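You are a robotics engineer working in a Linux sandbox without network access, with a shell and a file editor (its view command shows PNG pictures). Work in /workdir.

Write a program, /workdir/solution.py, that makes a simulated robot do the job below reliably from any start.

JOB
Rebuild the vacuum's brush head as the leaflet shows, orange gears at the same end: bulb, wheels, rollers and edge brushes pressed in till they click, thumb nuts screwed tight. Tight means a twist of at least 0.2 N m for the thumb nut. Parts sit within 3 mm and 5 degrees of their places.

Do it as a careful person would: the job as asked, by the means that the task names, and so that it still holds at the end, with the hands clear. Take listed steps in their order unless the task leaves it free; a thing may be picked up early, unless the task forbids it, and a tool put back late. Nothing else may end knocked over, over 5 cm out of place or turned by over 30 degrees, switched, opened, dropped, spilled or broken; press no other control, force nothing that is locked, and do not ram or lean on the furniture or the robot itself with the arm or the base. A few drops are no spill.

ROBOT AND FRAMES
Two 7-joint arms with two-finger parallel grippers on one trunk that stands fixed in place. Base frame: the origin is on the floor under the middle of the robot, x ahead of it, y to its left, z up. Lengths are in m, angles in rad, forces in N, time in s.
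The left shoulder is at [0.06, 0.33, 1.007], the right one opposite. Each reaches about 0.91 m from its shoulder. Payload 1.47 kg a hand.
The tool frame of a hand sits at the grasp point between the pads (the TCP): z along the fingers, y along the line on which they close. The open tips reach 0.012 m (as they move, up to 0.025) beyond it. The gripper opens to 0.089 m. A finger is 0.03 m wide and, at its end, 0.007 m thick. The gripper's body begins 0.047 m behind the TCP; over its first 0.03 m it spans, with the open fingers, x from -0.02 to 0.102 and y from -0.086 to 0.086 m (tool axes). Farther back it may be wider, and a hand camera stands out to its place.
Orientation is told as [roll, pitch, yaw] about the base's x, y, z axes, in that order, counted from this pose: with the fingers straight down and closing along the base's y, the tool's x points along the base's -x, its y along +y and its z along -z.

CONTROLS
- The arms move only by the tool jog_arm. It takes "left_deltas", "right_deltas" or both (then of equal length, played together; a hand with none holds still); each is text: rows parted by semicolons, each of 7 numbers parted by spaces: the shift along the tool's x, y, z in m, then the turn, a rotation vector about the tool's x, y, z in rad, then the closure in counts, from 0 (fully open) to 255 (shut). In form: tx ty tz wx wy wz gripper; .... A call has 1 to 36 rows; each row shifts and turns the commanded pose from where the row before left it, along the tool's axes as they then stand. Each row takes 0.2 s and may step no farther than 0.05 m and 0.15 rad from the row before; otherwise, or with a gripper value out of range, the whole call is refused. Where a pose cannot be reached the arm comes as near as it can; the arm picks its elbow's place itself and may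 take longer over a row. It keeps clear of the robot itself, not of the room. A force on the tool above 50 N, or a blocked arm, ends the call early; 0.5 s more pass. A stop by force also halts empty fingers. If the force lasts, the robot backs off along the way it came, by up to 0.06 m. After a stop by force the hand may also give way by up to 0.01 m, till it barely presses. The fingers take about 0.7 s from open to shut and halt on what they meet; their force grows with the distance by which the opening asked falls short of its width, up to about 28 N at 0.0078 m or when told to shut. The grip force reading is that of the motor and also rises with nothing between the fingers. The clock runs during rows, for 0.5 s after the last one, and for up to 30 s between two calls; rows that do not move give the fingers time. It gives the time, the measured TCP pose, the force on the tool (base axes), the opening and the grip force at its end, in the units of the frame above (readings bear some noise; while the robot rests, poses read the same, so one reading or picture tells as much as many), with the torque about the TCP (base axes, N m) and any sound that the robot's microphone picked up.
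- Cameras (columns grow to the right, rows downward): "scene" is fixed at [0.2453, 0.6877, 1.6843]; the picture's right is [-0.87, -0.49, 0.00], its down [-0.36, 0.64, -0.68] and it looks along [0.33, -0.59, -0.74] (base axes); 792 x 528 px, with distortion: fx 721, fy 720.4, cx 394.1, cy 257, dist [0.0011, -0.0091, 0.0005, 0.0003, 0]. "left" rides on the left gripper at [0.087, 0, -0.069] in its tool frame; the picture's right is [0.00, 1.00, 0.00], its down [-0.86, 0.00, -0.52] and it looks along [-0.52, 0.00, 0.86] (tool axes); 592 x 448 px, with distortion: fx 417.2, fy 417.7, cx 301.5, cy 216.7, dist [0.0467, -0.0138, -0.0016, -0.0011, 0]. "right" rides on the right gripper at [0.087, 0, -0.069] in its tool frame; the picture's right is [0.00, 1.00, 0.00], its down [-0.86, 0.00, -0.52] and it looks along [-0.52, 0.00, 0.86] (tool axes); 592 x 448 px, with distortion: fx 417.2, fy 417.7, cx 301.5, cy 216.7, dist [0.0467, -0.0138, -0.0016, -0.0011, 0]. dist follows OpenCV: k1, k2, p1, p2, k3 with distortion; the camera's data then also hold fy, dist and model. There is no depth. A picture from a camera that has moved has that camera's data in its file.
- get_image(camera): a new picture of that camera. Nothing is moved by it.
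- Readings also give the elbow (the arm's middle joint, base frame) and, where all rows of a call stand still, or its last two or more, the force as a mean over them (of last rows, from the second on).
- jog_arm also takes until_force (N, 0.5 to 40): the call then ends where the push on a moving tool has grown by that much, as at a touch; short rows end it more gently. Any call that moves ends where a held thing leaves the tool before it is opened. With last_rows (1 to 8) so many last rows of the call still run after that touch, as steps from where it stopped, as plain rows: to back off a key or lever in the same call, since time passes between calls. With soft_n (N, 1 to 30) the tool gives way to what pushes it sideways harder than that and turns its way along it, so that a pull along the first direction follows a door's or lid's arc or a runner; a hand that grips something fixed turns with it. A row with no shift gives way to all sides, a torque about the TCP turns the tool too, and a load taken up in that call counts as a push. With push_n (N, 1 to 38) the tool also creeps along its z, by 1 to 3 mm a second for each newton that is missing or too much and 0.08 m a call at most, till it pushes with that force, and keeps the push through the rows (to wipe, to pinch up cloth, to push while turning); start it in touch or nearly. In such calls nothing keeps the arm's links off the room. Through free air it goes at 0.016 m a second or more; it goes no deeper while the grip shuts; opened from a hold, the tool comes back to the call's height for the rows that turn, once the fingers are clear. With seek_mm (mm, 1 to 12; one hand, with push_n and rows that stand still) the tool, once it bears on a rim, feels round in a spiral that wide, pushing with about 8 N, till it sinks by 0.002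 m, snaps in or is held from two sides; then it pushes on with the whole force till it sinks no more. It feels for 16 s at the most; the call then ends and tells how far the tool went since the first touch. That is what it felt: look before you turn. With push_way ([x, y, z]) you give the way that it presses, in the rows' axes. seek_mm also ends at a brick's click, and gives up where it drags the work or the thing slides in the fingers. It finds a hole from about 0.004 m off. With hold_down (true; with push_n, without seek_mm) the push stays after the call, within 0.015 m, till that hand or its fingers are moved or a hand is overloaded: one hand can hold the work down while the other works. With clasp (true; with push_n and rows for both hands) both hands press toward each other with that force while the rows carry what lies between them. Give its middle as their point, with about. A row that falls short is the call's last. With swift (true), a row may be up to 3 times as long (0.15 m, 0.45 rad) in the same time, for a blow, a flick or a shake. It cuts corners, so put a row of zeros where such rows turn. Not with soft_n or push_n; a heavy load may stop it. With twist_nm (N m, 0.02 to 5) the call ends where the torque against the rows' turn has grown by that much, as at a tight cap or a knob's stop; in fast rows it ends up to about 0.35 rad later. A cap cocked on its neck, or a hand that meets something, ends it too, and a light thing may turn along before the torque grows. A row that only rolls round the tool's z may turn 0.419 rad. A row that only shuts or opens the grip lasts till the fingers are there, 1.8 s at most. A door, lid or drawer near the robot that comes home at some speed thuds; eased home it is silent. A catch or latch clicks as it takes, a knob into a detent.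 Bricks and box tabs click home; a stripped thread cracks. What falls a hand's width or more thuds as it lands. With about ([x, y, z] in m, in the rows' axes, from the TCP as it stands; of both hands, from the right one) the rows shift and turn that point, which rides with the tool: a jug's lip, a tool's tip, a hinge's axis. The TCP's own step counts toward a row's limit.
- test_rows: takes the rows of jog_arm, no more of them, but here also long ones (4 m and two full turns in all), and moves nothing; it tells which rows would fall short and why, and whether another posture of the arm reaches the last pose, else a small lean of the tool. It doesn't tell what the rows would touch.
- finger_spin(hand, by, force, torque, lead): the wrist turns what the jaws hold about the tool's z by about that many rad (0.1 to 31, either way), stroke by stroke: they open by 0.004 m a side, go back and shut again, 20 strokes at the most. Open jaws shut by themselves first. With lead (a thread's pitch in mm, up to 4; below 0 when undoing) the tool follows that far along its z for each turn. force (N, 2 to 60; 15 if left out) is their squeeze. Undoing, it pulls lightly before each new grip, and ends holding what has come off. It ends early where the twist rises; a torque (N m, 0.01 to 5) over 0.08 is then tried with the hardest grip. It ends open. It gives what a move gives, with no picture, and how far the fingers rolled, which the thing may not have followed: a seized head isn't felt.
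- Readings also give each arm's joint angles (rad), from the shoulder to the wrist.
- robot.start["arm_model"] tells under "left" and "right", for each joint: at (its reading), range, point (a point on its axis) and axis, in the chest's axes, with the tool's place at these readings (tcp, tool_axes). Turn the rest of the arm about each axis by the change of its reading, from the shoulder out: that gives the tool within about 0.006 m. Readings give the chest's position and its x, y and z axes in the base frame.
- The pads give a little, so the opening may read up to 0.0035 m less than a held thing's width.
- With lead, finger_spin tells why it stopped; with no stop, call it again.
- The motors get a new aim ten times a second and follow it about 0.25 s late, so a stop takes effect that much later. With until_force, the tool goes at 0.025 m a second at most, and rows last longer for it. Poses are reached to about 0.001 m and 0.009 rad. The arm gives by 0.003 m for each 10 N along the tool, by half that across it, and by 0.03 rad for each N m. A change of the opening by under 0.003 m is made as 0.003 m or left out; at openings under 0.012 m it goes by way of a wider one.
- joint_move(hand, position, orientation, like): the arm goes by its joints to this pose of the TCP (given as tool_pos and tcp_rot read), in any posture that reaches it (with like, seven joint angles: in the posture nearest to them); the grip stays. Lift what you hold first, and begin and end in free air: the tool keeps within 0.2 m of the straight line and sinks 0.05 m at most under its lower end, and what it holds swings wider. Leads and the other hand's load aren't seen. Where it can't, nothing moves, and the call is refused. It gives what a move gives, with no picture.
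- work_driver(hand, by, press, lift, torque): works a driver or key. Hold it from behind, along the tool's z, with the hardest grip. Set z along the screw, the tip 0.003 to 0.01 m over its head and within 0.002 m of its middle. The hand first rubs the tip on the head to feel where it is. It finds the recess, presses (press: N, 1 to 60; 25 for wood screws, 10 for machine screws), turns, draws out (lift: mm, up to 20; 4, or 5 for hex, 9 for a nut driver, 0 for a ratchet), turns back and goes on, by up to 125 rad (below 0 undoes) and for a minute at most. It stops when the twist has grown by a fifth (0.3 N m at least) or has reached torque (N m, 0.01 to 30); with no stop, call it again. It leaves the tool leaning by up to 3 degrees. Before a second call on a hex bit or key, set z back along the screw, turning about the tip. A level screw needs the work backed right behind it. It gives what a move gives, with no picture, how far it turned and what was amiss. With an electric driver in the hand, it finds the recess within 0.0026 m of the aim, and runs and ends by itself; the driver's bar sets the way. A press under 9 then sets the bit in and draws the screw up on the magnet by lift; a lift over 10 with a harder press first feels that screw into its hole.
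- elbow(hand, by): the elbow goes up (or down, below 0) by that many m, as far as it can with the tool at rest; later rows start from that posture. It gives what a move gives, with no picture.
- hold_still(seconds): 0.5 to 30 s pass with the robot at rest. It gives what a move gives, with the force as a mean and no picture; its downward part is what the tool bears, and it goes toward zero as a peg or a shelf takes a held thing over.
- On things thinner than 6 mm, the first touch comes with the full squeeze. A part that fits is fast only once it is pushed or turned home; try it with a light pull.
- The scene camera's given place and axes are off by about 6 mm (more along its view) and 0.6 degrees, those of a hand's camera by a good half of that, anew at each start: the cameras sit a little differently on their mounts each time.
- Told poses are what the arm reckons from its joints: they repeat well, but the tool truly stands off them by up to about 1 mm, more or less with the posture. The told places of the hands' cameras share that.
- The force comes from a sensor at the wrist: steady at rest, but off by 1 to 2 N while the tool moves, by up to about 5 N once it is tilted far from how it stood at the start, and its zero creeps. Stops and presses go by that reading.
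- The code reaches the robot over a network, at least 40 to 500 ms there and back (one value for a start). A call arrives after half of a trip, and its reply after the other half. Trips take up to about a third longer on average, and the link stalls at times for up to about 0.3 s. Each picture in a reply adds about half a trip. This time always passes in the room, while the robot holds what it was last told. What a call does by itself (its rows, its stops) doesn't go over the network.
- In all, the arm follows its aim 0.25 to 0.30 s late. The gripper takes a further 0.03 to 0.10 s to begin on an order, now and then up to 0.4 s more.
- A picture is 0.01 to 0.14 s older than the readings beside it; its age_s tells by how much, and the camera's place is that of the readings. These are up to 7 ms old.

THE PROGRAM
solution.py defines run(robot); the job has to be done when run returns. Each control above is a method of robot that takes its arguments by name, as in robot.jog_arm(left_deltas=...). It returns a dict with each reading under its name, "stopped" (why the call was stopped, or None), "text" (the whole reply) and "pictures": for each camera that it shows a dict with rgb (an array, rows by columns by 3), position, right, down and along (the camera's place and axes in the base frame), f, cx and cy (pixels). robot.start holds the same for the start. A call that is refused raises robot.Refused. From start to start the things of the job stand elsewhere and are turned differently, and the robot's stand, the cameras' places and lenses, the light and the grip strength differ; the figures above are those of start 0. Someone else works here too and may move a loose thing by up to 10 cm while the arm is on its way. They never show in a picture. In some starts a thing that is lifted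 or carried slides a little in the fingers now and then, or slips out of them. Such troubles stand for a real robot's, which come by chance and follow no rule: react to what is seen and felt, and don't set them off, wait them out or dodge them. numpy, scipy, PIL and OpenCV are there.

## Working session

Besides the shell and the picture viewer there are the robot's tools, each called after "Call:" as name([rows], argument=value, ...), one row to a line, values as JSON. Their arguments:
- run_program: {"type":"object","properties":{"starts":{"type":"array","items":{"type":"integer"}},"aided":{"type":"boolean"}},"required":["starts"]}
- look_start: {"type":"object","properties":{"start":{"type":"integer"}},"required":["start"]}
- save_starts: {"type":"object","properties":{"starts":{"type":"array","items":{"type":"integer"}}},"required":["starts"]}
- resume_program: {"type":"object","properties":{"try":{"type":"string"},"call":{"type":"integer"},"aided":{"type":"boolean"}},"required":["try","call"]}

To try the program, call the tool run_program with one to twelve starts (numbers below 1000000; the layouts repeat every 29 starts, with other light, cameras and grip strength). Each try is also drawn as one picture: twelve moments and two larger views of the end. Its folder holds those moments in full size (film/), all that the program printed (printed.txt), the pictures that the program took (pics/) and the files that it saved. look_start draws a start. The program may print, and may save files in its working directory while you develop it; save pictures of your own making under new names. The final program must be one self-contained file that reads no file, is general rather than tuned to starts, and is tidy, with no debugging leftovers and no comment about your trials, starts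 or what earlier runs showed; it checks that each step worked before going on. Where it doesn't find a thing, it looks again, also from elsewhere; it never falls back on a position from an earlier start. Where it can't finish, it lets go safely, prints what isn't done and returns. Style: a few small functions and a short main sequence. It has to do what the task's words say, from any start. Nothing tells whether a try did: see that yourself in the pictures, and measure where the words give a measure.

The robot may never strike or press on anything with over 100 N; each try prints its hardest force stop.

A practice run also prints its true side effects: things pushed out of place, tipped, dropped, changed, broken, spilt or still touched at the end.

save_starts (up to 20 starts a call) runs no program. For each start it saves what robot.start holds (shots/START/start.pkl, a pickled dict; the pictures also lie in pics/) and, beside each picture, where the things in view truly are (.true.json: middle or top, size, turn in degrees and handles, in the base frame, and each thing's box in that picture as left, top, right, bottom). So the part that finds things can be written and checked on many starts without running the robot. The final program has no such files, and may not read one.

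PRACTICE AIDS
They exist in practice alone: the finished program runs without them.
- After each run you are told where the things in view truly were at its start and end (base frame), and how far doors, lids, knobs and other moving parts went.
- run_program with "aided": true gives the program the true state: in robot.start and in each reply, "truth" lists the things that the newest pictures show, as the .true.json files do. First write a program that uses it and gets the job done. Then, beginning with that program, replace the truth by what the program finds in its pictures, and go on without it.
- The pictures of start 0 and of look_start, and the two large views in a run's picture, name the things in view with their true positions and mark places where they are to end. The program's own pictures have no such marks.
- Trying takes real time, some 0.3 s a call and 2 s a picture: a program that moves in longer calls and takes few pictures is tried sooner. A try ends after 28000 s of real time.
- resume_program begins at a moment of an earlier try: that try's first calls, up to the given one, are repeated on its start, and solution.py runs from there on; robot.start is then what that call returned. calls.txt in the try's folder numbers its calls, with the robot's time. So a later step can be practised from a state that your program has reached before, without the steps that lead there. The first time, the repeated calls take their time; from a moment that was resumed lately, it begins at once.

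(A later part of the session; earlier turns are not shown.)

```bash
cd /workdir; cut -c1-175 runs/016_start0/trace.txt | sed -e 's/jog_a L//' -e 's/row [0-9]* (left hand): FORCE.*/FORCE/' | sed -n '1,75p'
```

```text
    next_move === circuit board left (0, 6, -2, (0, 0, 0)) grasp [0.0, 0.0, 23.0, 0.0, 0.0, 0.0] open [0.022 0.022] 
  #66 t171   [636.6, 290.0, 120.5] [-0.2, 0.0, -90.6] F [0.3, 0.2, 0.0] T [-0.04, 0.03, 0.0] w60.4 f0   
  #67 pic left  real 17
    match drive tray span 0.012 -> 0.51 [629.6, 362.4, -0.2, 0.1, -0.1, -90.8]
    sees circuit board True 0.64 local [73.0, 10.0, 23.0, 0.2, 0.0, 0.4] true [0.5, 0.7, 0.2] yaw -90.0 tilt 0
    locate circuit board local [73.0, 10.0, 23.0, 0.2, 0.0, 0.4] true [0.5, 0.7, 0.2] yaw -90.0 tilt 0
  #68 t173   [638.1, 289.2, 80.6] [0.4, 0.2, -90.1] F [0.3, 0.0, -0.1] T [-0.01, 0.03, 0.0] w22.4 f0   
  #69 t175  {'until_force': 5} [638.6, 289.0, 45.4] [0.4, 0.2, -90.1] F [0.3, 0.3, 0.2] T [-0.05, 0.04, 0.01] w22.4 f0   
  #70 t177   [638.3, 289.2, 45.9] [0.5, 0.0, -90.4] F [0.4, 0.0, 0.0] T [-0.01, 0.05, 0.0] w5.9 f27   
  #71 t178   [638.4, 289.5, 71.5] [0.5, 0.0, -90.4] F [0.5, 0.1, -0.1] T [-0.01, 0.08, -0.01] w5.9 f27   
  #72 t181   [606.1, 111.2, 120.3] [-0.1, -0.3, -90.1] F [0.4, 0.0, -0.6] T [-0.02, 0.07, -0.01] w5.9 f28   
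  #73 pic left  real 56
    check_hold circuit board 0.66  true [-0.1, 1.8, 0.8] yaw -90.0 tilt 0
    match shell span 0.012 -> 0.73 [576.5, 60.6, -0.3, -0.0, -0.0, -89.9]
  #74 t183   [606.0, 110.6, 63.5] [-0.1, -0.3, -90.1] F [0.1, 0.3, 0.0] T [-0.07, 0.01, 0.01] w5.9 f27   
  #75 pic left  real 67
  #76 t184   [607.3, 111.1, 59.6] [-0.1, -0.3, -90.1] F [0.2, 0.2, -0.2] T [-0.04, 0.02, 0.0] w5.9 f28   
  #77 t185   [608.5, 110.8, 59.6] [-0.1, -0.3, -90.1] F [0.4, 0.1, -0.2] T [-0.03, 0.04, 0.0] w5.9 f28   
  #78 t186  {'until_force': 4} [609.1, 110.4, 57.0] [-0.1, -0.3, -90.1] F [0.5, 0.0, 0.4] T [0.01, 0.07, 0.0] w5.9 f28  FORCE
    lower circuit board HIGH 11.3
  #79 t192  {'push_n': 4} [608.7, 109.1, 56.8] [0.0, -0.3, -90.2] F [-0.7, 0.3, 4.8] T [-0.16, 0.08, -0.03] w5.9 f27   
  #80 t194  {'push_n': 2, 'soft_n': 1} [607.3, 110.6, 55.2] [-0.1, -0.1, -89.6] F [-0.5, 0.1, 0.2] T [0.0, 0.07, -0.03] w5.9 f28   
    rub circuit board 0.002 RUBBED 9.5
  #81 t196  {'until_force': 4} [608.8, 110.5, 45.0] [0.1, -0.2, -89.6] F [0.4, 0.3, 0.2] T [-0.08, 0.03, 0.0] w5.9 f27  FORCE
    lower circuit board HIGH -0.7
circuit board (1.5, 0, 0) 11.3 r9.5 -0.7
  #82 t199   [607.7, 110.4, 95.7] [0.0, -0.1, -89.7] F [0.3, 0.6, 0.0] T [-0.09, 0.05, 0.0] w5.9 f27   
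  #83 t200   [605.7, 110.8, 120.8] [0.1, 0.2, -90.1] F [0.3, 0.3, 0.0] T [-0.05, 0.05, 0.0] w5.9 f28   
  #84 pic left  real 149
    check_hold circuit board 0.64  true [0.3, 1.0, 1.3] yaw -90.0 tilt 0
    match shell span 0.012 -> 0.72 [578.3, 61.0, -0.1, -0.0, 0.0, -90.0]
  #85 t202   [608.5, 110.9, 63.9] [0.1, 0.2, -90.1] F [0.3, 0.3, -0.3] T [-0.07, 0.04, -0.01] w5.9 f28   
  #86 pic left  real 159
  #87 t203   [608.7, 110.7, 59.8] [0.1, 0.2, -90.1] F [0.2, 0.1, 0.0] T [-0.03, 0.03, 0.01] w5.9 f28   
  #88 t204   [607.8, 112.8, 59.6] [-0.3, 0.0, -88.1] F [0.3, 0.1, 0.0] T [-0.01, 0.04, 0.01] w5.9 f27   
  #89 t205  {'until_force': 4} [608.0, 112.4, 56.8] [-0.3, 0.0, -88.1] F [0.3, 0.3, 0.5] T [-0.04, 0.03, 0.0] w5.9 f27  FORCE
    lower circuit board HIGH 10.9
  #90 t212  {'push_n': 4} [608.6, 112.0, 44.9] [0.1, -0.3, -88.0] F [0.8, -0.8, 4.3] T [-0.14, 0.01, -0.03] w5.9 f28   
  #91 t213  {'push_n': 2, 'soft_n': 1} [608.5, 112.1, 44.9] [0.2, -0.3, -88.0] F [1.8, 0.9, 2.5] T [-0.1, -0.02, -0.03] w5.9 f28   
    rub circuit board 0.002 RUBBED -1.0
  #92 t214  {'until_force': 4} [607.8, 112.0, 44.8] [0.0, -0.3, -88.1] F [0.5, 0.2, 1.3] T [-0.07, 0.02, -0.01] w5.9 f28  FORCE
    lower circuit board HIGH -1.1
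circuit board (-1, 1.5, 2) 10.9 r-1.0 -1.1
  #93 t217   [607.6, 112.7, 95.5] [0.0, -0.3, -88.0] F [0.3, 0.0, 0.1] T [0.0, 0.03, 0.0] w5.9 f27   
  #94 t218   [608.0, 111.4, 120.8] [-0.1, -0.2, -90.0] F [0.2, 0.2, -0.4] T [-0.03, 0.02, 0.01] w5.9 f27   
  #95 pic left  real 235
    check_hold circuit board 0.64  true [0.0, 1.6, 1.3] yaw -90.0 tilt 0
    match shell span 0.012 -> 0.73 [579.3, 61.7, -0.1, -0.0, 0.0, -88.2]
  #96 t220   [608.2, 112.3, 63.9] [0.0, -0.3, -88.3] F [0.4, 0.1, 0.2] T [-0.03, 0.04, 0.0] w5.9 f28   
  #97 pic left  real 246
  #98 t221   [608.2, 112.9, 60.9] [0.1, -0.3, -88.3] F [0.4, 0.1, -0.1] T [-0.02, 0.06, 0.0] w5.9 f28   
  #99 t224  {'until_force': 4} [608.5, 112.6, 44.8] [0.1, -0.3, -88.3] F [0.3, 0.1, 0.4] T [-0.04, 0.04, 0.01] w5.9 f27  FORCE
    lower circuit board HIGH -1.5
  #100 t225   [608.4, 112.6, 44.7] [0.1, -0.3, -88.3] F [0.2, 0.2, 0.1] T [-0.04, 0.02, 0.0] w22.1 f0   
  #101 t227   [608.6, 112.8, 70.5] [0.1, -0.4, -88.3] F [0.3, 0.2, -0.1] T [-0.05, 0.02, 0.0] w22.1 f0   
  #102 t230   [607.6, 113.4, 120.6] [0.0, 0.1, -48.0] F [-0.4, 0.8, -0.2] T [-0.11, -0.06, 0.0] w60.1 f0   
  #103 pic left  real 280
    match shell span 0.012 -> 0.66 [579.7, 62.0, -0.4, -0.1, 0.0, -88.3]
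    sees circuit board True 0.50 local [-50.1, 30.2, 23.0, 0.2, 0.5, -0.0] true [-0.4, 1.0, 0.5] yaw -88.0 tilt 0
True
    next_move === bulb left (0, 14.2, -2, (0, 0, 0)) grasp [0.0, 0.0, 22.9, 0.0, 0.0, -80.0] open [0.03 0.03] 
  #104 t236   [629.7, 380.1, 119.3] [-0.3, 0.1, -170.5] F [0.4, 0.0, 0.1] T [-0.02, 0.05, 0.0] w60.1 f0   
  #105 pic left  real 300
    match drive tray span 0.012 -> 0.65 [628.9, 363.1, -0.2, -0.1, -0.0, -90.6]
    sees bulb True 0.72 local [-17.5, -0.1, 20.2, 0.3, 0.1, 0.0] true [-0.0, 0.3, 0.0] yaw -90.0 tilt 0
    locate bulb local [-17.5, -0.1, 20.2, 0.3, 0.1, 0.0] true [-0.0, 0.3, 0.0] yaw -90.0 tilt 0
  #106 t238   [627.9, 380.8, 78.8] [-0.3, 0.1, -170.5] F [0.4, 0.3, 0.2] T [-0.05, 0.04, 0.0] w30.0 f0   
  #107 t240  {'until_force': 5} [628.7, 380.2, 43.0] [0.2, 0.2, -170.5] F [0.3, 0.3, 0.1] T [-0.05, 0.04, 0.0] w30.0 f0   
  #108 t241   [628.7, 380.2, 43.2] [0.2, 0.2, -170.5] F [0.3, 0.2, 0.4] T [-0.04, 0.05, 0.01] w13.9 f28   
  #109 t243   [628.9, 380.5, 68.0] [0.2, 0.2, -170.5] F [0.6, 0.1, -0.2] T [-0.03, 0.08, 0.0] w13.9 f28   
  #110 t246   [510.6, 62.0, 117.9] [0.1, 0.1, 151.9] F [0.3, 0.3, 0.0] T [-0.06, 0.03, 0.0] w13.9 f28   
  #111 pic left  real 340
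    check_hold bulb 0.48 SLID 0.64 [-1.1, -0.1, 1.2, 0.2, -3.9, -0.0] true [1.0, -0.3, 1.5] yaw -128.0 tilt 0
    match shell span 0.012 -> 0.71 [579.8, 61.9, -0.5, -0.1, -0.0, -88.3]
  #112 t248   [509.3, 60.9, 62.4] [0.1, 3.9, 151.5] F [0.4, 0.1, 0.2] T [-0.03, 0.04, 0.0] w13.9 f28   
```

```bash
cd /workdir && cut -c1-165 runs/016_start0/trace.txt | sed -e 's/jog_a L//' -e 's/row [0-9]* (left hand): FORCE.*/FORCE/' | awk '/=== lens/{f=1} f' | grep -v "pic left" | sed -n '16,200p' | grep -v "^  #[0-9]* t[0-9]*   \[.*, 12[0-9]\.[0-9]\]"
```

```text
  #152 t319  {'until_force': 4} [494.5, 58.6, 53.0] [0.0, -0.1, 91.9] F [0.2, 0.4, 0.6] T [-0.08, 0.05, 0.0] w2.6 f25 q3 0.49 FORCE
    lower lens HIGH 0.3
lens (1.3, 0, 0) 0.3
  #153 t321   [494.6, 58.8, 103.3] [0.0, -0.1, 91.9] F [0.3, 0.3, -0.2] T [-0.05, 0.05, 0.01] w2.6 f25 q3 0.53  
    check_hold lens 0.85  true [-0.4, -0.7, -0.8] yaw 92.0 tilt 0
    match shell span 0.012 -> 0.73 [583.9, 61.6, 0.0, 0.0, -0.1, -88.2]
  #156 t324   [493.0, 57.8, 101.0] [0.0, -0.1, 91.8] F [0.3, 0.3, -0.1] T [-0.05, 0.05, 0.02] w2.6 f25 q3 0.53  
  #158 t325   [493.9, 58.4, 96.6] [-0.3, 0.4, 91.8] F [0.5, 0.1, 0.1] T [-0.03, 0.07, 0.01] w2.6 f25 q3 0.53  
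  #159 t326   [493.7, 61.3, 96.3] [-0.2, 0.3, 91.9] F [0.3, 0.3, -0.1] T [-0.06, 0.04, 0.0] w2.6 f24 q3 0.53  
  #160 t328  {'until_force': 4} [494.1, 60.6, 93.2] [-0.3, 0.0, 91.9] F [0.4, 0.0, -0.1] T [-0.02, 0.06, 0.01] w2.6 f25 q3 0.52 FORCE
    lower lens HIGH 40.2
  #161 t334  {'push_n': 4} [494.0, 60.4, 74.9] [-0.1, 0.2, 91.8] F [0.5, 0.2, -0.3] T [-0.04, 0.08, 0.02] w2.6 f25 q3 0.51  
  #162 t335  {'push_n': 2, 'soft_n': 1} [494.1, 60.4, 71.3] [-0.1, 0.2, 91.8] F [0.3, 0.0, -0.2] T [-0.02, 0.05, 0.01] w2.6 f24 q3 0.50  
    rub lens 0.002 RUBBED 18.3
  #163 t338  {'until_force': 4} [494.2, 60.9, 52.7] [-0.2, 0.2, 91.8] F [0.0, 0.2, 0.6] T [-0.07, 0.04, 0.0] w2.6 f25 q3 0.48 FORCE
    lower lens HIGH -0.3
lens (0, 2, 0) 40.2 r18.3 -0.3
  #164 t341   [494.0, 60.6, 103.3] [-0.2, 0.2, 91.8] F [0.3, 0.3, -0.4] T [-0.06, 0.05, 0.0] w2.6 f25 q3 0.53  
    check_hold lens 0.85  true [0.4, -0.3, 0.0] yaw 92.0 tilt 0
    match shell span 0.012 -> 0.70 [583.6, 61.7, -0.3, 0.0, -0.0, -88.8]
  #167 t344   [493.6, 59.7, 100.3] [0.0, -0.3, 91.2] F [0.5, -0.1, -0.4] T [0.0, 0.08, 0.01] w2.6 f25 q3 0.52  
  #169 t345   [494.2, 60.5, 96.5] [0.0, -0.3, 91.3] F [0.1, 0.3, -0.2] T [-0.05, 0.03, 0.01] w2.6 f26 q3 0.52  
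  #170 t346   [493.0, 60.3, 96.9] [-0.1, -0.1, 92.5] F [0.1, 0.1, -0.3] T [-0.02, 0.03, 0.01] w2.6 f25 q3 0.52  
  #171 t348  {'until_force': 4} [493.5, 59.8, 91.3] [-0.1, -0.1, 92.2] F [-0.1, 0.1, -0.3] T [-0.02, 0.07, -0.01] w2.6 f25 q3 0.51 FORCE
    lower lens HIGH 38.5
  #172 t354  {'push_n': 4} [493.4, 58.9, 52.7] [-0.1, 0.1, 92.3] F [-0.9, 0.2, 6.4] T [0.33, 0.13, -0.05] w2.6 f25 q3 0.48  
  #173 t355  {'push_n': 2, 'soft_n': 1} [493.5, 59.6, 53.1] [0.1, 0.0, 92.3] F [0.5, -0.2, 2.3] T [-0.2, 0.04, 0.0] w2.6 f25 q3 0.48  
    rub lens 0.002 RUBBED 0.3
  #174 t356  {'until_force': 4} [493.4, 59.7, 53.3] [0.2, -0.2, 92.3] F [0.2, 0.4, 1.4] T [-0.14, 0.09, -0.01] w2.6 f25 q3 0.48 FORCE
    lower lens HIGH 0.5
lens (-0.7, 0, 1.2) 38.5 r0.3 0.5
  #175 t359   [493.4, 59.4, 103.4] [0.1, -0.2, 92.3] F [0.2, 0.2, -0.4] T [-0.05, 0.04, 0.0] w2.6 f25 q3 0.52  
    check_hold lens 0.86  true [-0.2, 0.0, 0.3] yaw 91.0 tilt 0
    match shell span 0.012 -> 0.71 [582.6, 62.4, -0.4, 0.0, -0.0, -88.1]
  #178 t364   [492.7, 59.6, 100.9] [-0.3, -0.2, 91.9] F [0.4, 0.3, -0.3] T [-0.05, 0.06, 0.01] w2.6 f25 q3 0.51  
  #180 t365   [492.8, 59.3, 96.7] [-0.3, -0.2, 91.9] F [0.1, 0.3, -0.1] T [-0.05, 0.03, 0.01] w2.6 f25 q3 0.51  
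  #181 t365   [494.6, 57.7, 96.7] [-0.1, -0.2, 91.1] F [0.3, 0.1, -0.5] T [-0.03, 0.06, 0.01] w2.6 f25 q3 0.51  
  #182 t367  {'until_force': 4} [495.0, 57.9, 93.4] [-0.2, 0.0, 91.1] F [0.4, -0.1, 0.6] T [-0.08, 0.07, 0.0] w2.6 f25 q3 0.51 FORCE
    lower lens HIGH 40.8
  #183 t373  {'push_n': 4} [495.2, 57.9, 93.3] [-0.2, 0.1, 91.1] F [0.9, 0.0, 2.5] T [-0.21, 0.03, 0.03] w2.6 f25 q3 0.51  
  #184 t375  {'push_n': 2, 'soft_n': 1} [494.7, 57.5, 93.2] [-0.2, 0.1, 91.2] F [0.9, 0.6, 2.4] T [-0.12, 0.05, 0.02] w2.6 f25 q3 0.51  
    rub lens 0.002 RUBBED 40.6
  #185 t376  {'until_force': 4} [493.9, 57.6, 93.2] [0.0, 0.0, 91.1] F [0.3, 0.2, 0.7] T [-0.08, 0.04, 0.0] w2.6 f25 q3 0.51 FORCE
    lower lens HIGH 40.6
  #186 t382  {'push_n': 4} [494.0, 57.8, 84.8] [0.0, 0.0, 90.9] F [0.5, 0.0, -0.2] T [-0.05, 0.07, 0.01] w2.6 f25 q3 0.50  
  #187 t383  {'push_n': 2, 'soft_n': 1} [494.1, 57.9, 81.6] [0.0, 0.0, 91.0] F [0.4, 0.3, -0.1] T [-0.05, 0.06, 0.01] w2.6 f25 q3 0.50  
    rub lens 0.003 RUBBED 29.0
  #188 t387  {'until_force': 4} [494.3, 57.4, 52.7] [0.0, 0.0, 91.0] F [0.4, 0.5, 0.2] T [-0.09, 0.08, 0.0] w2.6 f25 q3 0.47 FORCE
    lower lens HIGH 0.1
lens (1.5, -1.5, -0.8) 40.8 r40.6 40.6 r29.0 0.1
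  #189 t390   [494.7, 57.4, 103.5] [0.0, 0.0, 91.0] F [0.4, 0.1, -0.2] T [-0.02, 0.07, 0.0] w2.6 f25 q3 0.51  
    check_hold lens 0.85  true [-0.1, 0.0, 0.1] yaw 92.0 tilt 0
    match shell span 0.012 -> 0.73 [583.9, 57.8, -0.0, 0.0, -0.0, -89.5]
  #192 t393   [493.7, 56.5, 101.5] [-0.3, -0.1, 90.7] F [0.2, 0.1, 0.2] T [-0.04, 0.02, 0.01] w2.6 f26 q3 0.51  
  #194 t394   [494.5, 57.7, 96.6] [-0.2, -0.1, 90.2] F [0.2, 0.0, -0.3] T [-0.02, 0.04, 0.01] w2.6 f25 q3 0.51  
  #195 t395   [492.0, 57.6, 96.7] [-0.2, -0.1, 90.2] F [0.7, 0.2, -0.3] T [-0.04, 0.11, 0.0] w2.6 f25 q3 0.51  
  #196 t401  {'until_force': 4} [492.4, 56.8, 52.7] [-0.2, 0.0, 90.3] F [0.1, 0.3, 0.4] T [-0.07, 0.01, 0.02] w2.6 f25 q3 0.47 FORCE
    lower lens HIGH -0.3
lens (-2, 0, 0) -0.3
  #197 t403   [492.3, 57.2, 102.8] [-0.2, -0.1, 90.2] F [0.4, 0.3, -0.5] T [-0.05, 0.07, -0.01] w2.6 f25 q3 0.51  
    check_hold lens 0.86  true [0.0, 0.2, 0.0] yaw 90.0 tilt 0
    match shell span 0.012 -> 0.51 [581.4, 58.1, -0.4, 0.1, -0.0, -91.1]
  #200 t406   [491.1, 59.8, 100.5] [-0.1, 0.0, 88.9] F [0.4, 0.2, -0.2] T [-0.06, 0.05, 0.01] w2.6 f25 q3 0.51  
  #202 t408   [491.9, 60.4, 96.4] [-0.1, 0.0, 89.0] F [0.1, -0.1, -0.3] T [0.01, 0.03, 0.01] w2.6 f25 q3 0.51  
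  #203 t409  {'until_force': 4} [492.2, 60.1, 93.0] [-0.2, -0.3, 89.1] F [0.5, 0.1, 0.2] T [-0.01, 0.08, 0.0] w2.6 f25 q3 0.50 FORCE
    lower lens HIGH 40.6
  #204 t415  {'push_n': 4} [492.4, 59.7, 93.1] [-0.3, -0.1, 88.9] F [1.1, -0.1, 4.4] T [0.17, 0.03, -0.03] w2.6 f25 q3 0.50  
  #205 t417  {'push_n': 2, 'soft_n': 1} [492.2, 60.3, 93.3] [-0.1, 0.0, 88.9] F [0.9, -0.5, 2.4] T [0.06, 0.04, -0.01] w2.6 f25 q3 0.50  
    rub lens 0.002 RUBBED 40.9
  #206 t418  {'until_force': 4} [491.9, 60.3, 93.1] [-0.2, -0.2, 88.9] F [0.3, 0.2, 0.5] T [0.0, 0.07, 0.01] w2.6 f25 q3 0.50 FORCE
    lower lens HIGH 40.7
  #207 t424  {'push_n': 4} [491.6, 59.6, 92.9] [0.1, -0.1, 88.6] F [0.7, -0.6, 3.5] T [0.12, 0.05, 0.01] w2.6 f25 q3 0.50  
  #208 t426  {'push_n': 2, 'soft_n': 1} [491.2, 60.2, 92.8] [0.2, -0.1, 88.6] F [0.8, -0.4, 2.4] T [0.03, 0.04, 0.0] w2.6 f25 q3 0.50  
    rub lens 0.003 RUBBED 40.4
  #209 t427  {'until_force': 4} [491.1, 60.4, 92.8] [0.3, -0.1, 88.7] F [0.3, 0.2, 1.1] T [0.07, 0.07, 0.02] w2.6 f25 q3 0.50 FORCE
    lower lens HIGH 40.4
  #210 t433  {'push_n': 4} [491.9, 60.1, 93.1] [0.0, 0.0, 89.0] F [0.7, -1.0, 3.4] T [0.11, 0.03, 0.0] w2.6 f25 q3 0.50  
  #211 t434  {'push_n': 2, 'soft_n': 1} [491.6, 60.9, 92.9] [0.1, 0.0, 89.0] F [0.7, -0.7, 2.6] T [0.07, 0.03, 0.0] w2.6 f25 q3 0.50  
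    rub lens 0.004 RUBBED 40.5
  #212 t436  {'until_force': 4} [491.5, 61.2, 92.9] [0.2, -0.1, 89.0] F [0.1, 0.6, 1.5] T [0.07, 0.05, 0.02] w2.6 f25 q3 0.50 FORCE
    lower lens HIGH 40.5
```

```bash
cd /workdir && wc -l src/* dev/* && cat src/a_geom.py src/b_things.py
```

```text
     214 src/a_geom.py
     114 src/b_things.py
     167 src/c_view.py
     136 src/d_arm.py
     189 src/e_bench.py
     101 src/f_drag.py
     229 src/g_parts.py
      68 dev/ba.py
      70 dev/base.py
      57 dev/base2.py
      20 dev/brief.py
       5 dev/build.sh
      17 dev/cam.py
      43 dev/crop.py
       8 dev/e1.py
      25 dev/ex1.py
      40 dev/ex2.py
      33 dev/ex3.py
      11 dev/ex4.py
      15 dev/ex5.py
       8 dev/ex6.py
      12 dev/ex7.py
      13 dev/ex8.py
      19 dev/ex9.py
      17 dev/fake.py
      16 dev/lay.py
      15 dev/lay2.py
      24 dev/lg.py
      37 dev/logwrap.py
      21 dev/mf1.pkl
      68 dev/mf1.py
      12 dev/mf2.pkl
      69 dev/mf2.py
      15 dev/modelfit.py
      45 dev/models0.py
      22 dev/models1.py
      16 dev/mont.py
      27 dev/off.py
      47 dev/tr.py
  145586 dev/views0.pkl
       9 dev/z.py
  147660 total
import functools
import itertools
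from collections import namedtuple

import cv2
import numpy as np
from scipy import ndimage
from scipy.spatial.transform import Rotation

MM = 1e-3
TABLE = 0.75                                 # height of the table top
DOWN = np.diag([-1.0, 1.0, -1.0, 1.0])       # a hand with its fingers straight down
X, Y, Z = range(3)


class Trouble(Exception):
    """A step did not work out."""


# ---------------------------------------------------------------- poses (4 x 4, metres)

def shift(x=0.0, y=0.0, z=0.0):
    pose = np.eye(4)
    pose[:3, 3] = x, y, z
    return pose


def turn(x=0.0, y=0.0, z=0.0):
    pose = np.eye(4)
    pose[:3, :3] = cv2.Rodrigues(np.array([x, y, z], float))[0]
    return pose


def at(x=0.0, y=0.0, z=0.0, yaw=0.0):
    """A pose from millimetres and degrees."""
    return shift(x * MM, y * MM, z * MM) @ turn(z=np.radians(yaw))


def nudge(pose, step):
    """A pose shifted, and turned about its own origin, along the axes that it is given in."""
    return shift(*pose[:3, 3] + step[:3]) @ turn(*step[3:]) @ shift(*-pose[:3, 3]) @ pose


def steps(pose):
    return np.r_[pose[:3, 3], Rotation.from_matrix(pose[:3, :3]).as_rotvec()]


def inv(pose):
    return np.linalg.inv(pose)


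def carry(pose, points):
    return np.asarray(points) @ pose[:3, :3].T + pose[:3, 3]


def yaw_of(pose):
    return np.arctan2(pose[1, 0], pose[0, 0])


def raised(pose, by):
    return shift(z=by) @ pose


def apart(a, b):
    """The distance and the angle between two poses."""
    return np.linalg.norm(steps(inv(a) @ b).reshape(2, 3), axis=1)


def wrap(angle):
    return (angle + np.pi) % (2 * np.pi) - np.pi


def unit(vectors):
    return vectors / np.maximum(np.linalg.norm(vectors, axis=-1, keepdims=True), 1e-12)


# ---------------------------------------------------------------- shapes (given in mm)

def box(x, y, z):
    """A box from three ranges; a single number means that far to either side."""
    return [("box", np.array([(-r, r) if np.isscalar(r) else sorted(r) for r in (x, y, z)]).T * MM)]


def rod(axis, span, radius, centre=(0, 0, 0), rims=True):
    span = (-span, span) if np.isscalar(span) else span
    middle = np.array(centre, float)
    middle[axis] = np.mean(span)
    return [("rod", (axis, middle * MM, radius * MM, np.ptp(span) / 2 * MM, rims))]


def ball(centre, radius):
    return [("ball", (np.array(centre) * MM, radius * MM))]


def pocket(x, y, half_x, half_y, z, wall):
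    """Four walls round an opening."""
    return [solid for s in (-1, 1) for solid in
            box((x + s * half_x, x + s * (half_x + wall)), (y - half_y - wall, y + half_y + wall), z)
            + box((x - half_x, x + half_x), (y + s * half_y, y + s * (half_y + wall)), z)]


def forks(x, y, apart, half_y, notch, z):
    """Two notched plates for an axle; z is their foot, the notch's floor and their top."""
    return [solid for px in (x - apart, x + apart) for solid in
            box((px - 1.5, px + 1.5), (y - half_y, y + half_y), z[:2])
            + box((px - 1.5, px + 1.5), (y - half_y, y - notch), z[1:])
            + box((px - 1.5, px + 1.5), (y + notch, y + half_y), z[1:])]


def spread(length, pitch):
    count = max(int(length / pitch + 0.637), 1)
    return (np.arange(count) + 0.5) / count


class Shape:
    """Boxes, rods and balls: gives points on their outlines and tells what they hide."""

    def __init__(self, solids, pitch=2.0):
        self.pitch = pitch * MM
        self.boxes = np.array([s for kind, s in solids if kind == "box"]).reshape(-1, 2, 3)
        self.rods = [s for kind, s in solids if kind == "rod"]
        self.balls = [s for kind, s in solids if kind == "ball"]
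        edges = [np.zeros((0, 6))] + [self.box_edges(*b) for b in self.boxes]
        self.edges = np.vstack(edges + [self.rod_rims(*r[:4]) for r in self.rods if r[4]])
        self.skin = np.unique(np.vstack([self.outline(eye)[:, :3] for eye in np.r_[np.eye(3), 1 - np.eye(3), [[1, 1, -1]]]]), axis=0)
        self.radius = np.linalg.norm(self.skin, axis=1).max()

    def box_edges(self, low, high):
        edges = []
        for axis, a, b in itertools.product(range(3), (low, high), (low, high)):
            along = low[axis] + spread(high[axis] - low[axis], self.pitch) * (high[axis] - low[axis])
            edge = np.zeros((len(along), 6))
            edge[:, axis], edge[:, axis + 3] = along, 1
            edge[:, (axis + 1) % 3], edge[:, (axis + 2) % 3] = a[(axis + 1) % 3], b[(axis + 2) % 3]
            sides = np.delete(np.eye(3), axis, 0) * 0.05 * MM
            filled = sum(self.holds(edge[:, :3] + s @ sides) * 1 for s in np.array([[1, 1], [1, -1], [-1, 1], [-1, -1]]))
            edges.append(edge[filled % 2 == 1])         # seams within a flat face don't show
        return np.vstack(edges)

    def holds(self, points):
        return ((points[:, None] > self.boxes[:, 0]) & (points[:, None] < self.boxes[:, 1])).all(2).any(1)

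    def circle(self, middle, radius, u, v):
        angle = 2 * np.pi * spread(max(2 * np.pi * radius, 8 * self.pitch), self.pitch)[:, None]
        return np.c_[middle + radius * (np.cos(angle) * u + np.sin(angle) * v), np.cos(angle) * v - np.sin(angle) * u]

    def rod_rims(self, axis, middle, radius, half):
        along, u, v = np.roll(np.eye(3), -axis, 0)
        return np.vstack([self.circle(middle + s * half * along, radius, u, v) for s in (-1, 1)])

    def outline(self, eye):
        """Rows of point and tangent on all edges, with the silhouettes seen from eye."""
        lines = [self.edges]
        for axis, middle, radius, half, _ in self.rods:
            along = np.eye(3)[axis]
            out = (eye - middle) * (1 - along)
            cos = min(radius / max(np.linalg.norm(out), 1e-9), 1)
            line = middle + (2 * spread(2 * half, self.pitch)[:, None] - 1) * half * along
            for side in (-1, 1):
                normal = cos * unit(out) + side * np.sqrt(1 - cos ** 2) * np.cross(along, unit(out))
                lines.append(np.c_[line + radius * normal, np.tile(along, (len(line), 1))])
        for middle, radius in self.balls:
            sight = unit(eye - middle)
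            u = unit(np.cross(sight, [0.6, 0.8, 0]))
            lines.append(self.circle(middle, radius, u, np.cross(sight, u)))
        return np.vstack(lines)

    def distance(self, points):
        """How far each point is from the shape (below 0 inside)."""
        beyond = [np.maximum(self.boxes[:, 0] - points[:, None], points[:, None] - self.boxes[:, 1])]
        for axis, middle, radius, half, _ in self.rods:
            out = np.linalg.norm(np.delete(points - middle, axis, 1), axis=1) - radius
            beyond.append(np.c_[out, np.abs(points - middle)[:, axis] - half, out * 0 - 1][:, None])
        for middle, radius in self.balls:
            beyond.append(np.c_[np.linalg.norm(points - middle, axis=1) - radius, -np.ones((len(points), 2))][:, None])
        beyond = np.hstack(beyond)
        return (np.linalg.norm(np.maximum(beyond, 0), axis=2) + np.minimum(beyond.max(2), 0)).min(1)

    def hides(self, points, eye):
        """Which of the points lie behind the shape, seen from eye."""
        skin, ray = 0.1 * MM, eye - points + 1e-9

        def slab(low, high, start, way):
            a, b = (low - start) / way, (high - start) / way
            return np.minimum(a, b), np.maximum(a, b)

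        def round_span(start, way, radius):
            a, b = (way * way).sum(1), (start * way).sum(1)
            gap = b * b - a * ((start * start).sum(1) - radius ** 2)
            root = np.sqrt(np.abs(gap)) * np.sign(gap)
            return (-b - root) / a, (-b + root) / a

        enter, leave = slab(self.boxes[:, 0] + skin, self.boxes[:, 1] - skin, points[:, None], ray[:, None])
        hidden = (np.maximum(enter.max(2), 0) < np.minimum(leave.min(2), 1)).any(1)
        for axis, middle, radius, half, _ in self.rods:
            across, start = 1 - np.eye(3)[axis], points - middle
            a, b = round_span(start * across, ray * across, radius - skin)
            c, d = slab(skin - half, half - skin, start[:, axis], ray[:, axis])
            hidden |= np.maximum(np.maximum(a, c), 0) < np.minimum(np.minimum(b, d), 1)
        for middle, radius in self.balls:
            a, b = round_span(points - middle, ray, radius - skin)
            hidden |= np.maximum(a, 0) < b
        return hidden


def gap(shape, pose, things):
    """The least distance from a shape to any of the things, told up to 2 cm."""
    least = 0.02
    for thing in things:
        relative = inv(pose) @ thing.pose
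        for solid, points in (shape, carry(relative, thing.shape.skin)), (thing.shape, carry(inv(relative), shape.skin)):
            near = ((points > solid.skin.min(0) - least) & (points < solid.skin.max(0) + least)).all(1)
            least = solid.distance(points[near]).min(initial=least)
    return least


# ---------------------------------------------------------------- the things of the job
# Millimetres. In the shell, x runs to the gears' end, y to the rear wheels and z up.

def mirrored(half):
    return half(-1) + half(1)


def tray(half_x, half_y):
    return box(half_x, half_y, (0, 4)) + pocket(0, 0, half_x - 3, half_y - 3, (4, 10.7), 3)


SHELL = (box(140, 95, (0, 4.2)) + box(140, (92, 95), (4, 44)) + pocket(-50, 30, 30.8, 1.6, (4, 15), 2.6)
         + pocket(50, 26, 36.3, 19.3, (4, 18), 2.6) + box((13.7, 86.3), (6.7, 45.3), (4, 8)) + rod(Z, (4, 13.6), 8.9, (0, -69, 0))
         + forks(102, -1.1, 7.5, 7.7, 3.25, (4, 22, 31.6))
         + mirrored(lambda s: box((s * 137, s * 140), 95, (4, 44)) + box((s * 46.4, s * 140), (-95, -92), (4, 44))
                    + box((s * 46.4, s * 55), (-87.8, -84.8), (4, 44)) + box((s * 52.2, s * 55), (-95, -84.8), (4, 44))
                    + box((s * 140, s * 144), 93, (6, 19.6)) + pocket(s * 119, -33, 7, 14, (4, 20), 2.6)
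                    + forks(s * 115, 67, 9.5, 7.7, 3.25, (4, 39.4, 48.3))
                    + rod(Z, (4, 44), 7.2, (s * 50, 73, 0)) + rod(Z, (44, 59), 3.1, (s * 50, 73, 0))))
DRIVE_TRAY = (tray(125, 165) + pocket(72.5, 10, 30.6, 1.4, (4, 12.4), 2.8) + pocket(47.5, 62, 52, 2, (4, 12.4), 2.8)
              + pocket(38.5, 128.5, 35.3, 18.7, (4, 12.4), 2.8) + rod(Z, (4, 11.4), 8.9, (-17.5, 0, 0))
              + forks(-22.5, -64.6, 7.5, 7.5, 3.2, (4, 20.5, 26.4))
              + mirrored(lambda s: pocket(65 + s * 27.5, -55, 6.5, 13.5, (4, 12.4), 2.8)
                         + forks(40 + s * 37.5, -124.6, 9.4, 7.6, 3.2, (4, 26.2, 32.6))
                         + box((-93, -77), (s * 114.3, s * 117.3), (4, 24))))
SOLE_TRAY = (tray(149.6, 161.8) + pocket(0, -71.7, 61, 2.6, (4, 12.3), 2.5)
             + mirrored(lambda s: forks(s * 105, -79.5, 14.4, 5.5, 2.7, (4, 13.7, 18.9))
                        + box((s * 76, s * 84), (-22, 138), (4, 12))))
PLATE = (box(140.2, (-95.2, -54.9), (0, 3)) + box(140.2, (-11.1, 41.2), (0, 3)) + box(97.2, (41, 69.8), (0, 3))
         + box(97.2, (76.3, 95.2), (0, 3)) + box(46.8, (41, 95.2), (0, 3)) + pocket(0, 3, 60.8, 2.7, (3, 13), 2.9)
         + mirrored(lambda s: box((s * 110.9, s * 140.2), (-95.2, 41.2), (0, 3)) + box((s * 53.2, s * 97.2), (41, 95.2), (0, 3))
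                    + pocket(s * 127, -33.1, 7.1, 15.6, (3, 12.2), 2.9) + forks(s * 75, -75, 14.5, 6.4, 2.8, (3, 10.4, 16.6))))
BOARD = box(30, 1, 18.7) + box(3.5, 3, (-1, 5)) + mirrored(lambda s: box((s * 15, s * 25), 2.8, (-5, 6)))
BULB = rod(Z, (1, 8.8), 7.2, rims=False) + ball((0, 0, 8.8), 7.2) + ball((0, 0, 1), 7.2) + rod(Z, (-16, -5), 5)
IDLER = rod(X, 5.2, 15.1) + rod(X, 11.8, 2.4)
BLOCK = box(6.1, 13.1, (-20, 10.2)) + mirrored(lambda s: box(6.1, (s * 4.8, s * 13.1), (10.2, 20)))
MOTOR = rod(X, (-35, -27.3), 18.3) + rod(X, (-27.3, 34.6), 18.1) + rod(X, (34.6, 45.4), 2) + rod(X, (45.4, 56), 9.6)
LENS = box(51.2, 1.6, 20)
ROLL = rod(X, (-108, 97.5), 16.2) + rod(X, (97.5, 108.7), 17) + rod(X, 123.5, 3.7)
WHEEL = rod(X, 6.6, 22.4) + rod(X, 7, 12.8) + rod(X, 12.8, 2.5)
NUT = rod(Z, 6, 13) + rod(Z, (5.9, 6.05), 2.6)
ROLLER = rod(X, 11.9, 8.2) + rod(X, 17.8, 1.8)
SQUEEGEE = box(59.8, 2, 10.5)
BRUSH = box(5.7, 14.7, (-9.3, 6.3)) + box(3.8, 12.6, (6.3, 9.7))


class Frame:
    """A pose that rides on another frame, or stands by itself."""

    def __init__(self, base=None, local=np.eye(4)):
        self.base, self.local = base, local

    @property
    def ground(self):
        return np.eye(4) if self.base is None else self.base.pose

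    @property
    def pose(self):
        return self.ground @ self.local

    def put(self, pose, base):
        self.base = base
        self.local = inv(self.ground) @ pose

    def rides_on(self, frame):
        return self is frame or (self.base is not None and self.base.rides_on(frame))


class Thing(Frame):
    """A frame with a shape, the turns about z that leave it the same, and the attitudes in which it may rest."""

    def __init__(self, name, solids, base, local=np.eye(4), turns=(0,), rests=()):
        super().__init__(base, local)
        self.name, self.shape, self.turns, self.rests = name, Shape(solids), turns, [turn(), *rests]
        self.sure = 0.38 if self.shape.radius > 0.15 else 0.5        # the support from which it counts as seen


# The fingers close along the part's y, turned by yaw, on that width, with their tips at that height over the spot.
Grip = namedtuple("Grip", "yaw width tips spot", defaults=[(0, 0, 0)])


class Part(Thing):
    """A thing with its seat and the ways to hold it. A loose one is not in a holder or a seat."""

    def __init__(self, name, solids, base, local, seat, grips, turns=(0, 180), rests=(), loose=False, clicks=False):
        super().__init__(name, solids, base, local, turns, rests)
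        self.seat, self.grips, self.loose, self.clicks = seat, grips, loose, clicks


def parts_in_order(shell, drive, sole):
    """The parts in the order of the leaflet's steps."""
    both, any_turn = (1, -1), range(0, 360, 20)
    plate = Part("sole plate", PLATE, sole, at(0, 58, 12.3), Frame(shell, at(z=44)), [Grip(0, 11.2, 1.5, (0, 3, 3))], [0], loose=True)
    return [
        Part("circuit board", BOARD, drive, at(72.5, 10, 23), Frame(shell, at(-50, 30, 23)), [Grip(0, 6, -2)], [0]),
        Part("bulb", BULB, drive, at(-17.5, 0, 20.2), Frame(shell, at(0, -69, 20.2)), [Grip(0, 14.2, -2)], any_turn, clicks=True),
        Part("idler gear", IDLER, drive, at(-22.5, -64.6, 23), Frame(shell, at(102, -1.1, 27.5)), [Grip(0, 30, -5)]),
        *[Part("bearing block", BLOCK, drive, at(65 + s * 27.5, -55, 24.1), Frame(shell, at(s * 119, -33, 24.2)),
               [Grip(0, 26.2, 3), Grip(90, 12.2, 11.8)]) for s in both],
        Part("motor", MOTOR, drive, at(38.5, 128.5, 22), Frame(shell, at(50, 26, 26)), [Grip(0, 36.2, -5.5)], [0]),
        Part("lens", LENS, drive, at(47.5, 62, 24.1), Frame(shell, at(0, -90, 24.2)), [Grip(0, 3.2, 4)]),
        Part("brush roll", ROLL, drive, at(-85, 0, 27.8, 90), Frame(shell, at(0, -33, 39)), [Grip(0, 34.5, -6)], [0]),
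        *[Part("rear wheel", WHEEL, drive, at(40 + s * 37.5, -124.6, 28.9), Frame(shell, at(s * 115, 67, 42.5)),
               [Grip(90, 13.6, 10)], clicks=True) for s in both],
        plate,
        *[Part("thumb nut", NUT, sole, at(z=10.2), Frame(shell, at(s * 50, 73, 54.5)), [Grip(0, 26, -3.5)], any_turn, loose=True)
          for s in both],
        *[Part("front roller", ROLLER, sole, at(s * 105, -79.5, 15.6), Frame(plate, at(s * 75, -75, 12.2)),
               [Grip(0, 16.4, -4)], clicks=True) for s in both],
        Part("squeegee", SQUEEGEE, sole, at(0, -71.7, 14.3), Frame(plate, at(0, 3, 13.5)), [Grip(0, 4, 1.5)]),
        *[Part("edge brush", BRUSH, sole, at(z=13.3), Frame(plate, at(s * 127, -33.1, 12.3)),
               [Grip(0, 29.4, 1), Grip(90, 11.4, 1), Grip(0, 29.4, 0, (0, 0, 3))], rests=[turn(y=np.pi / 2)], loose=True, clicks=True) for s in both]]
```

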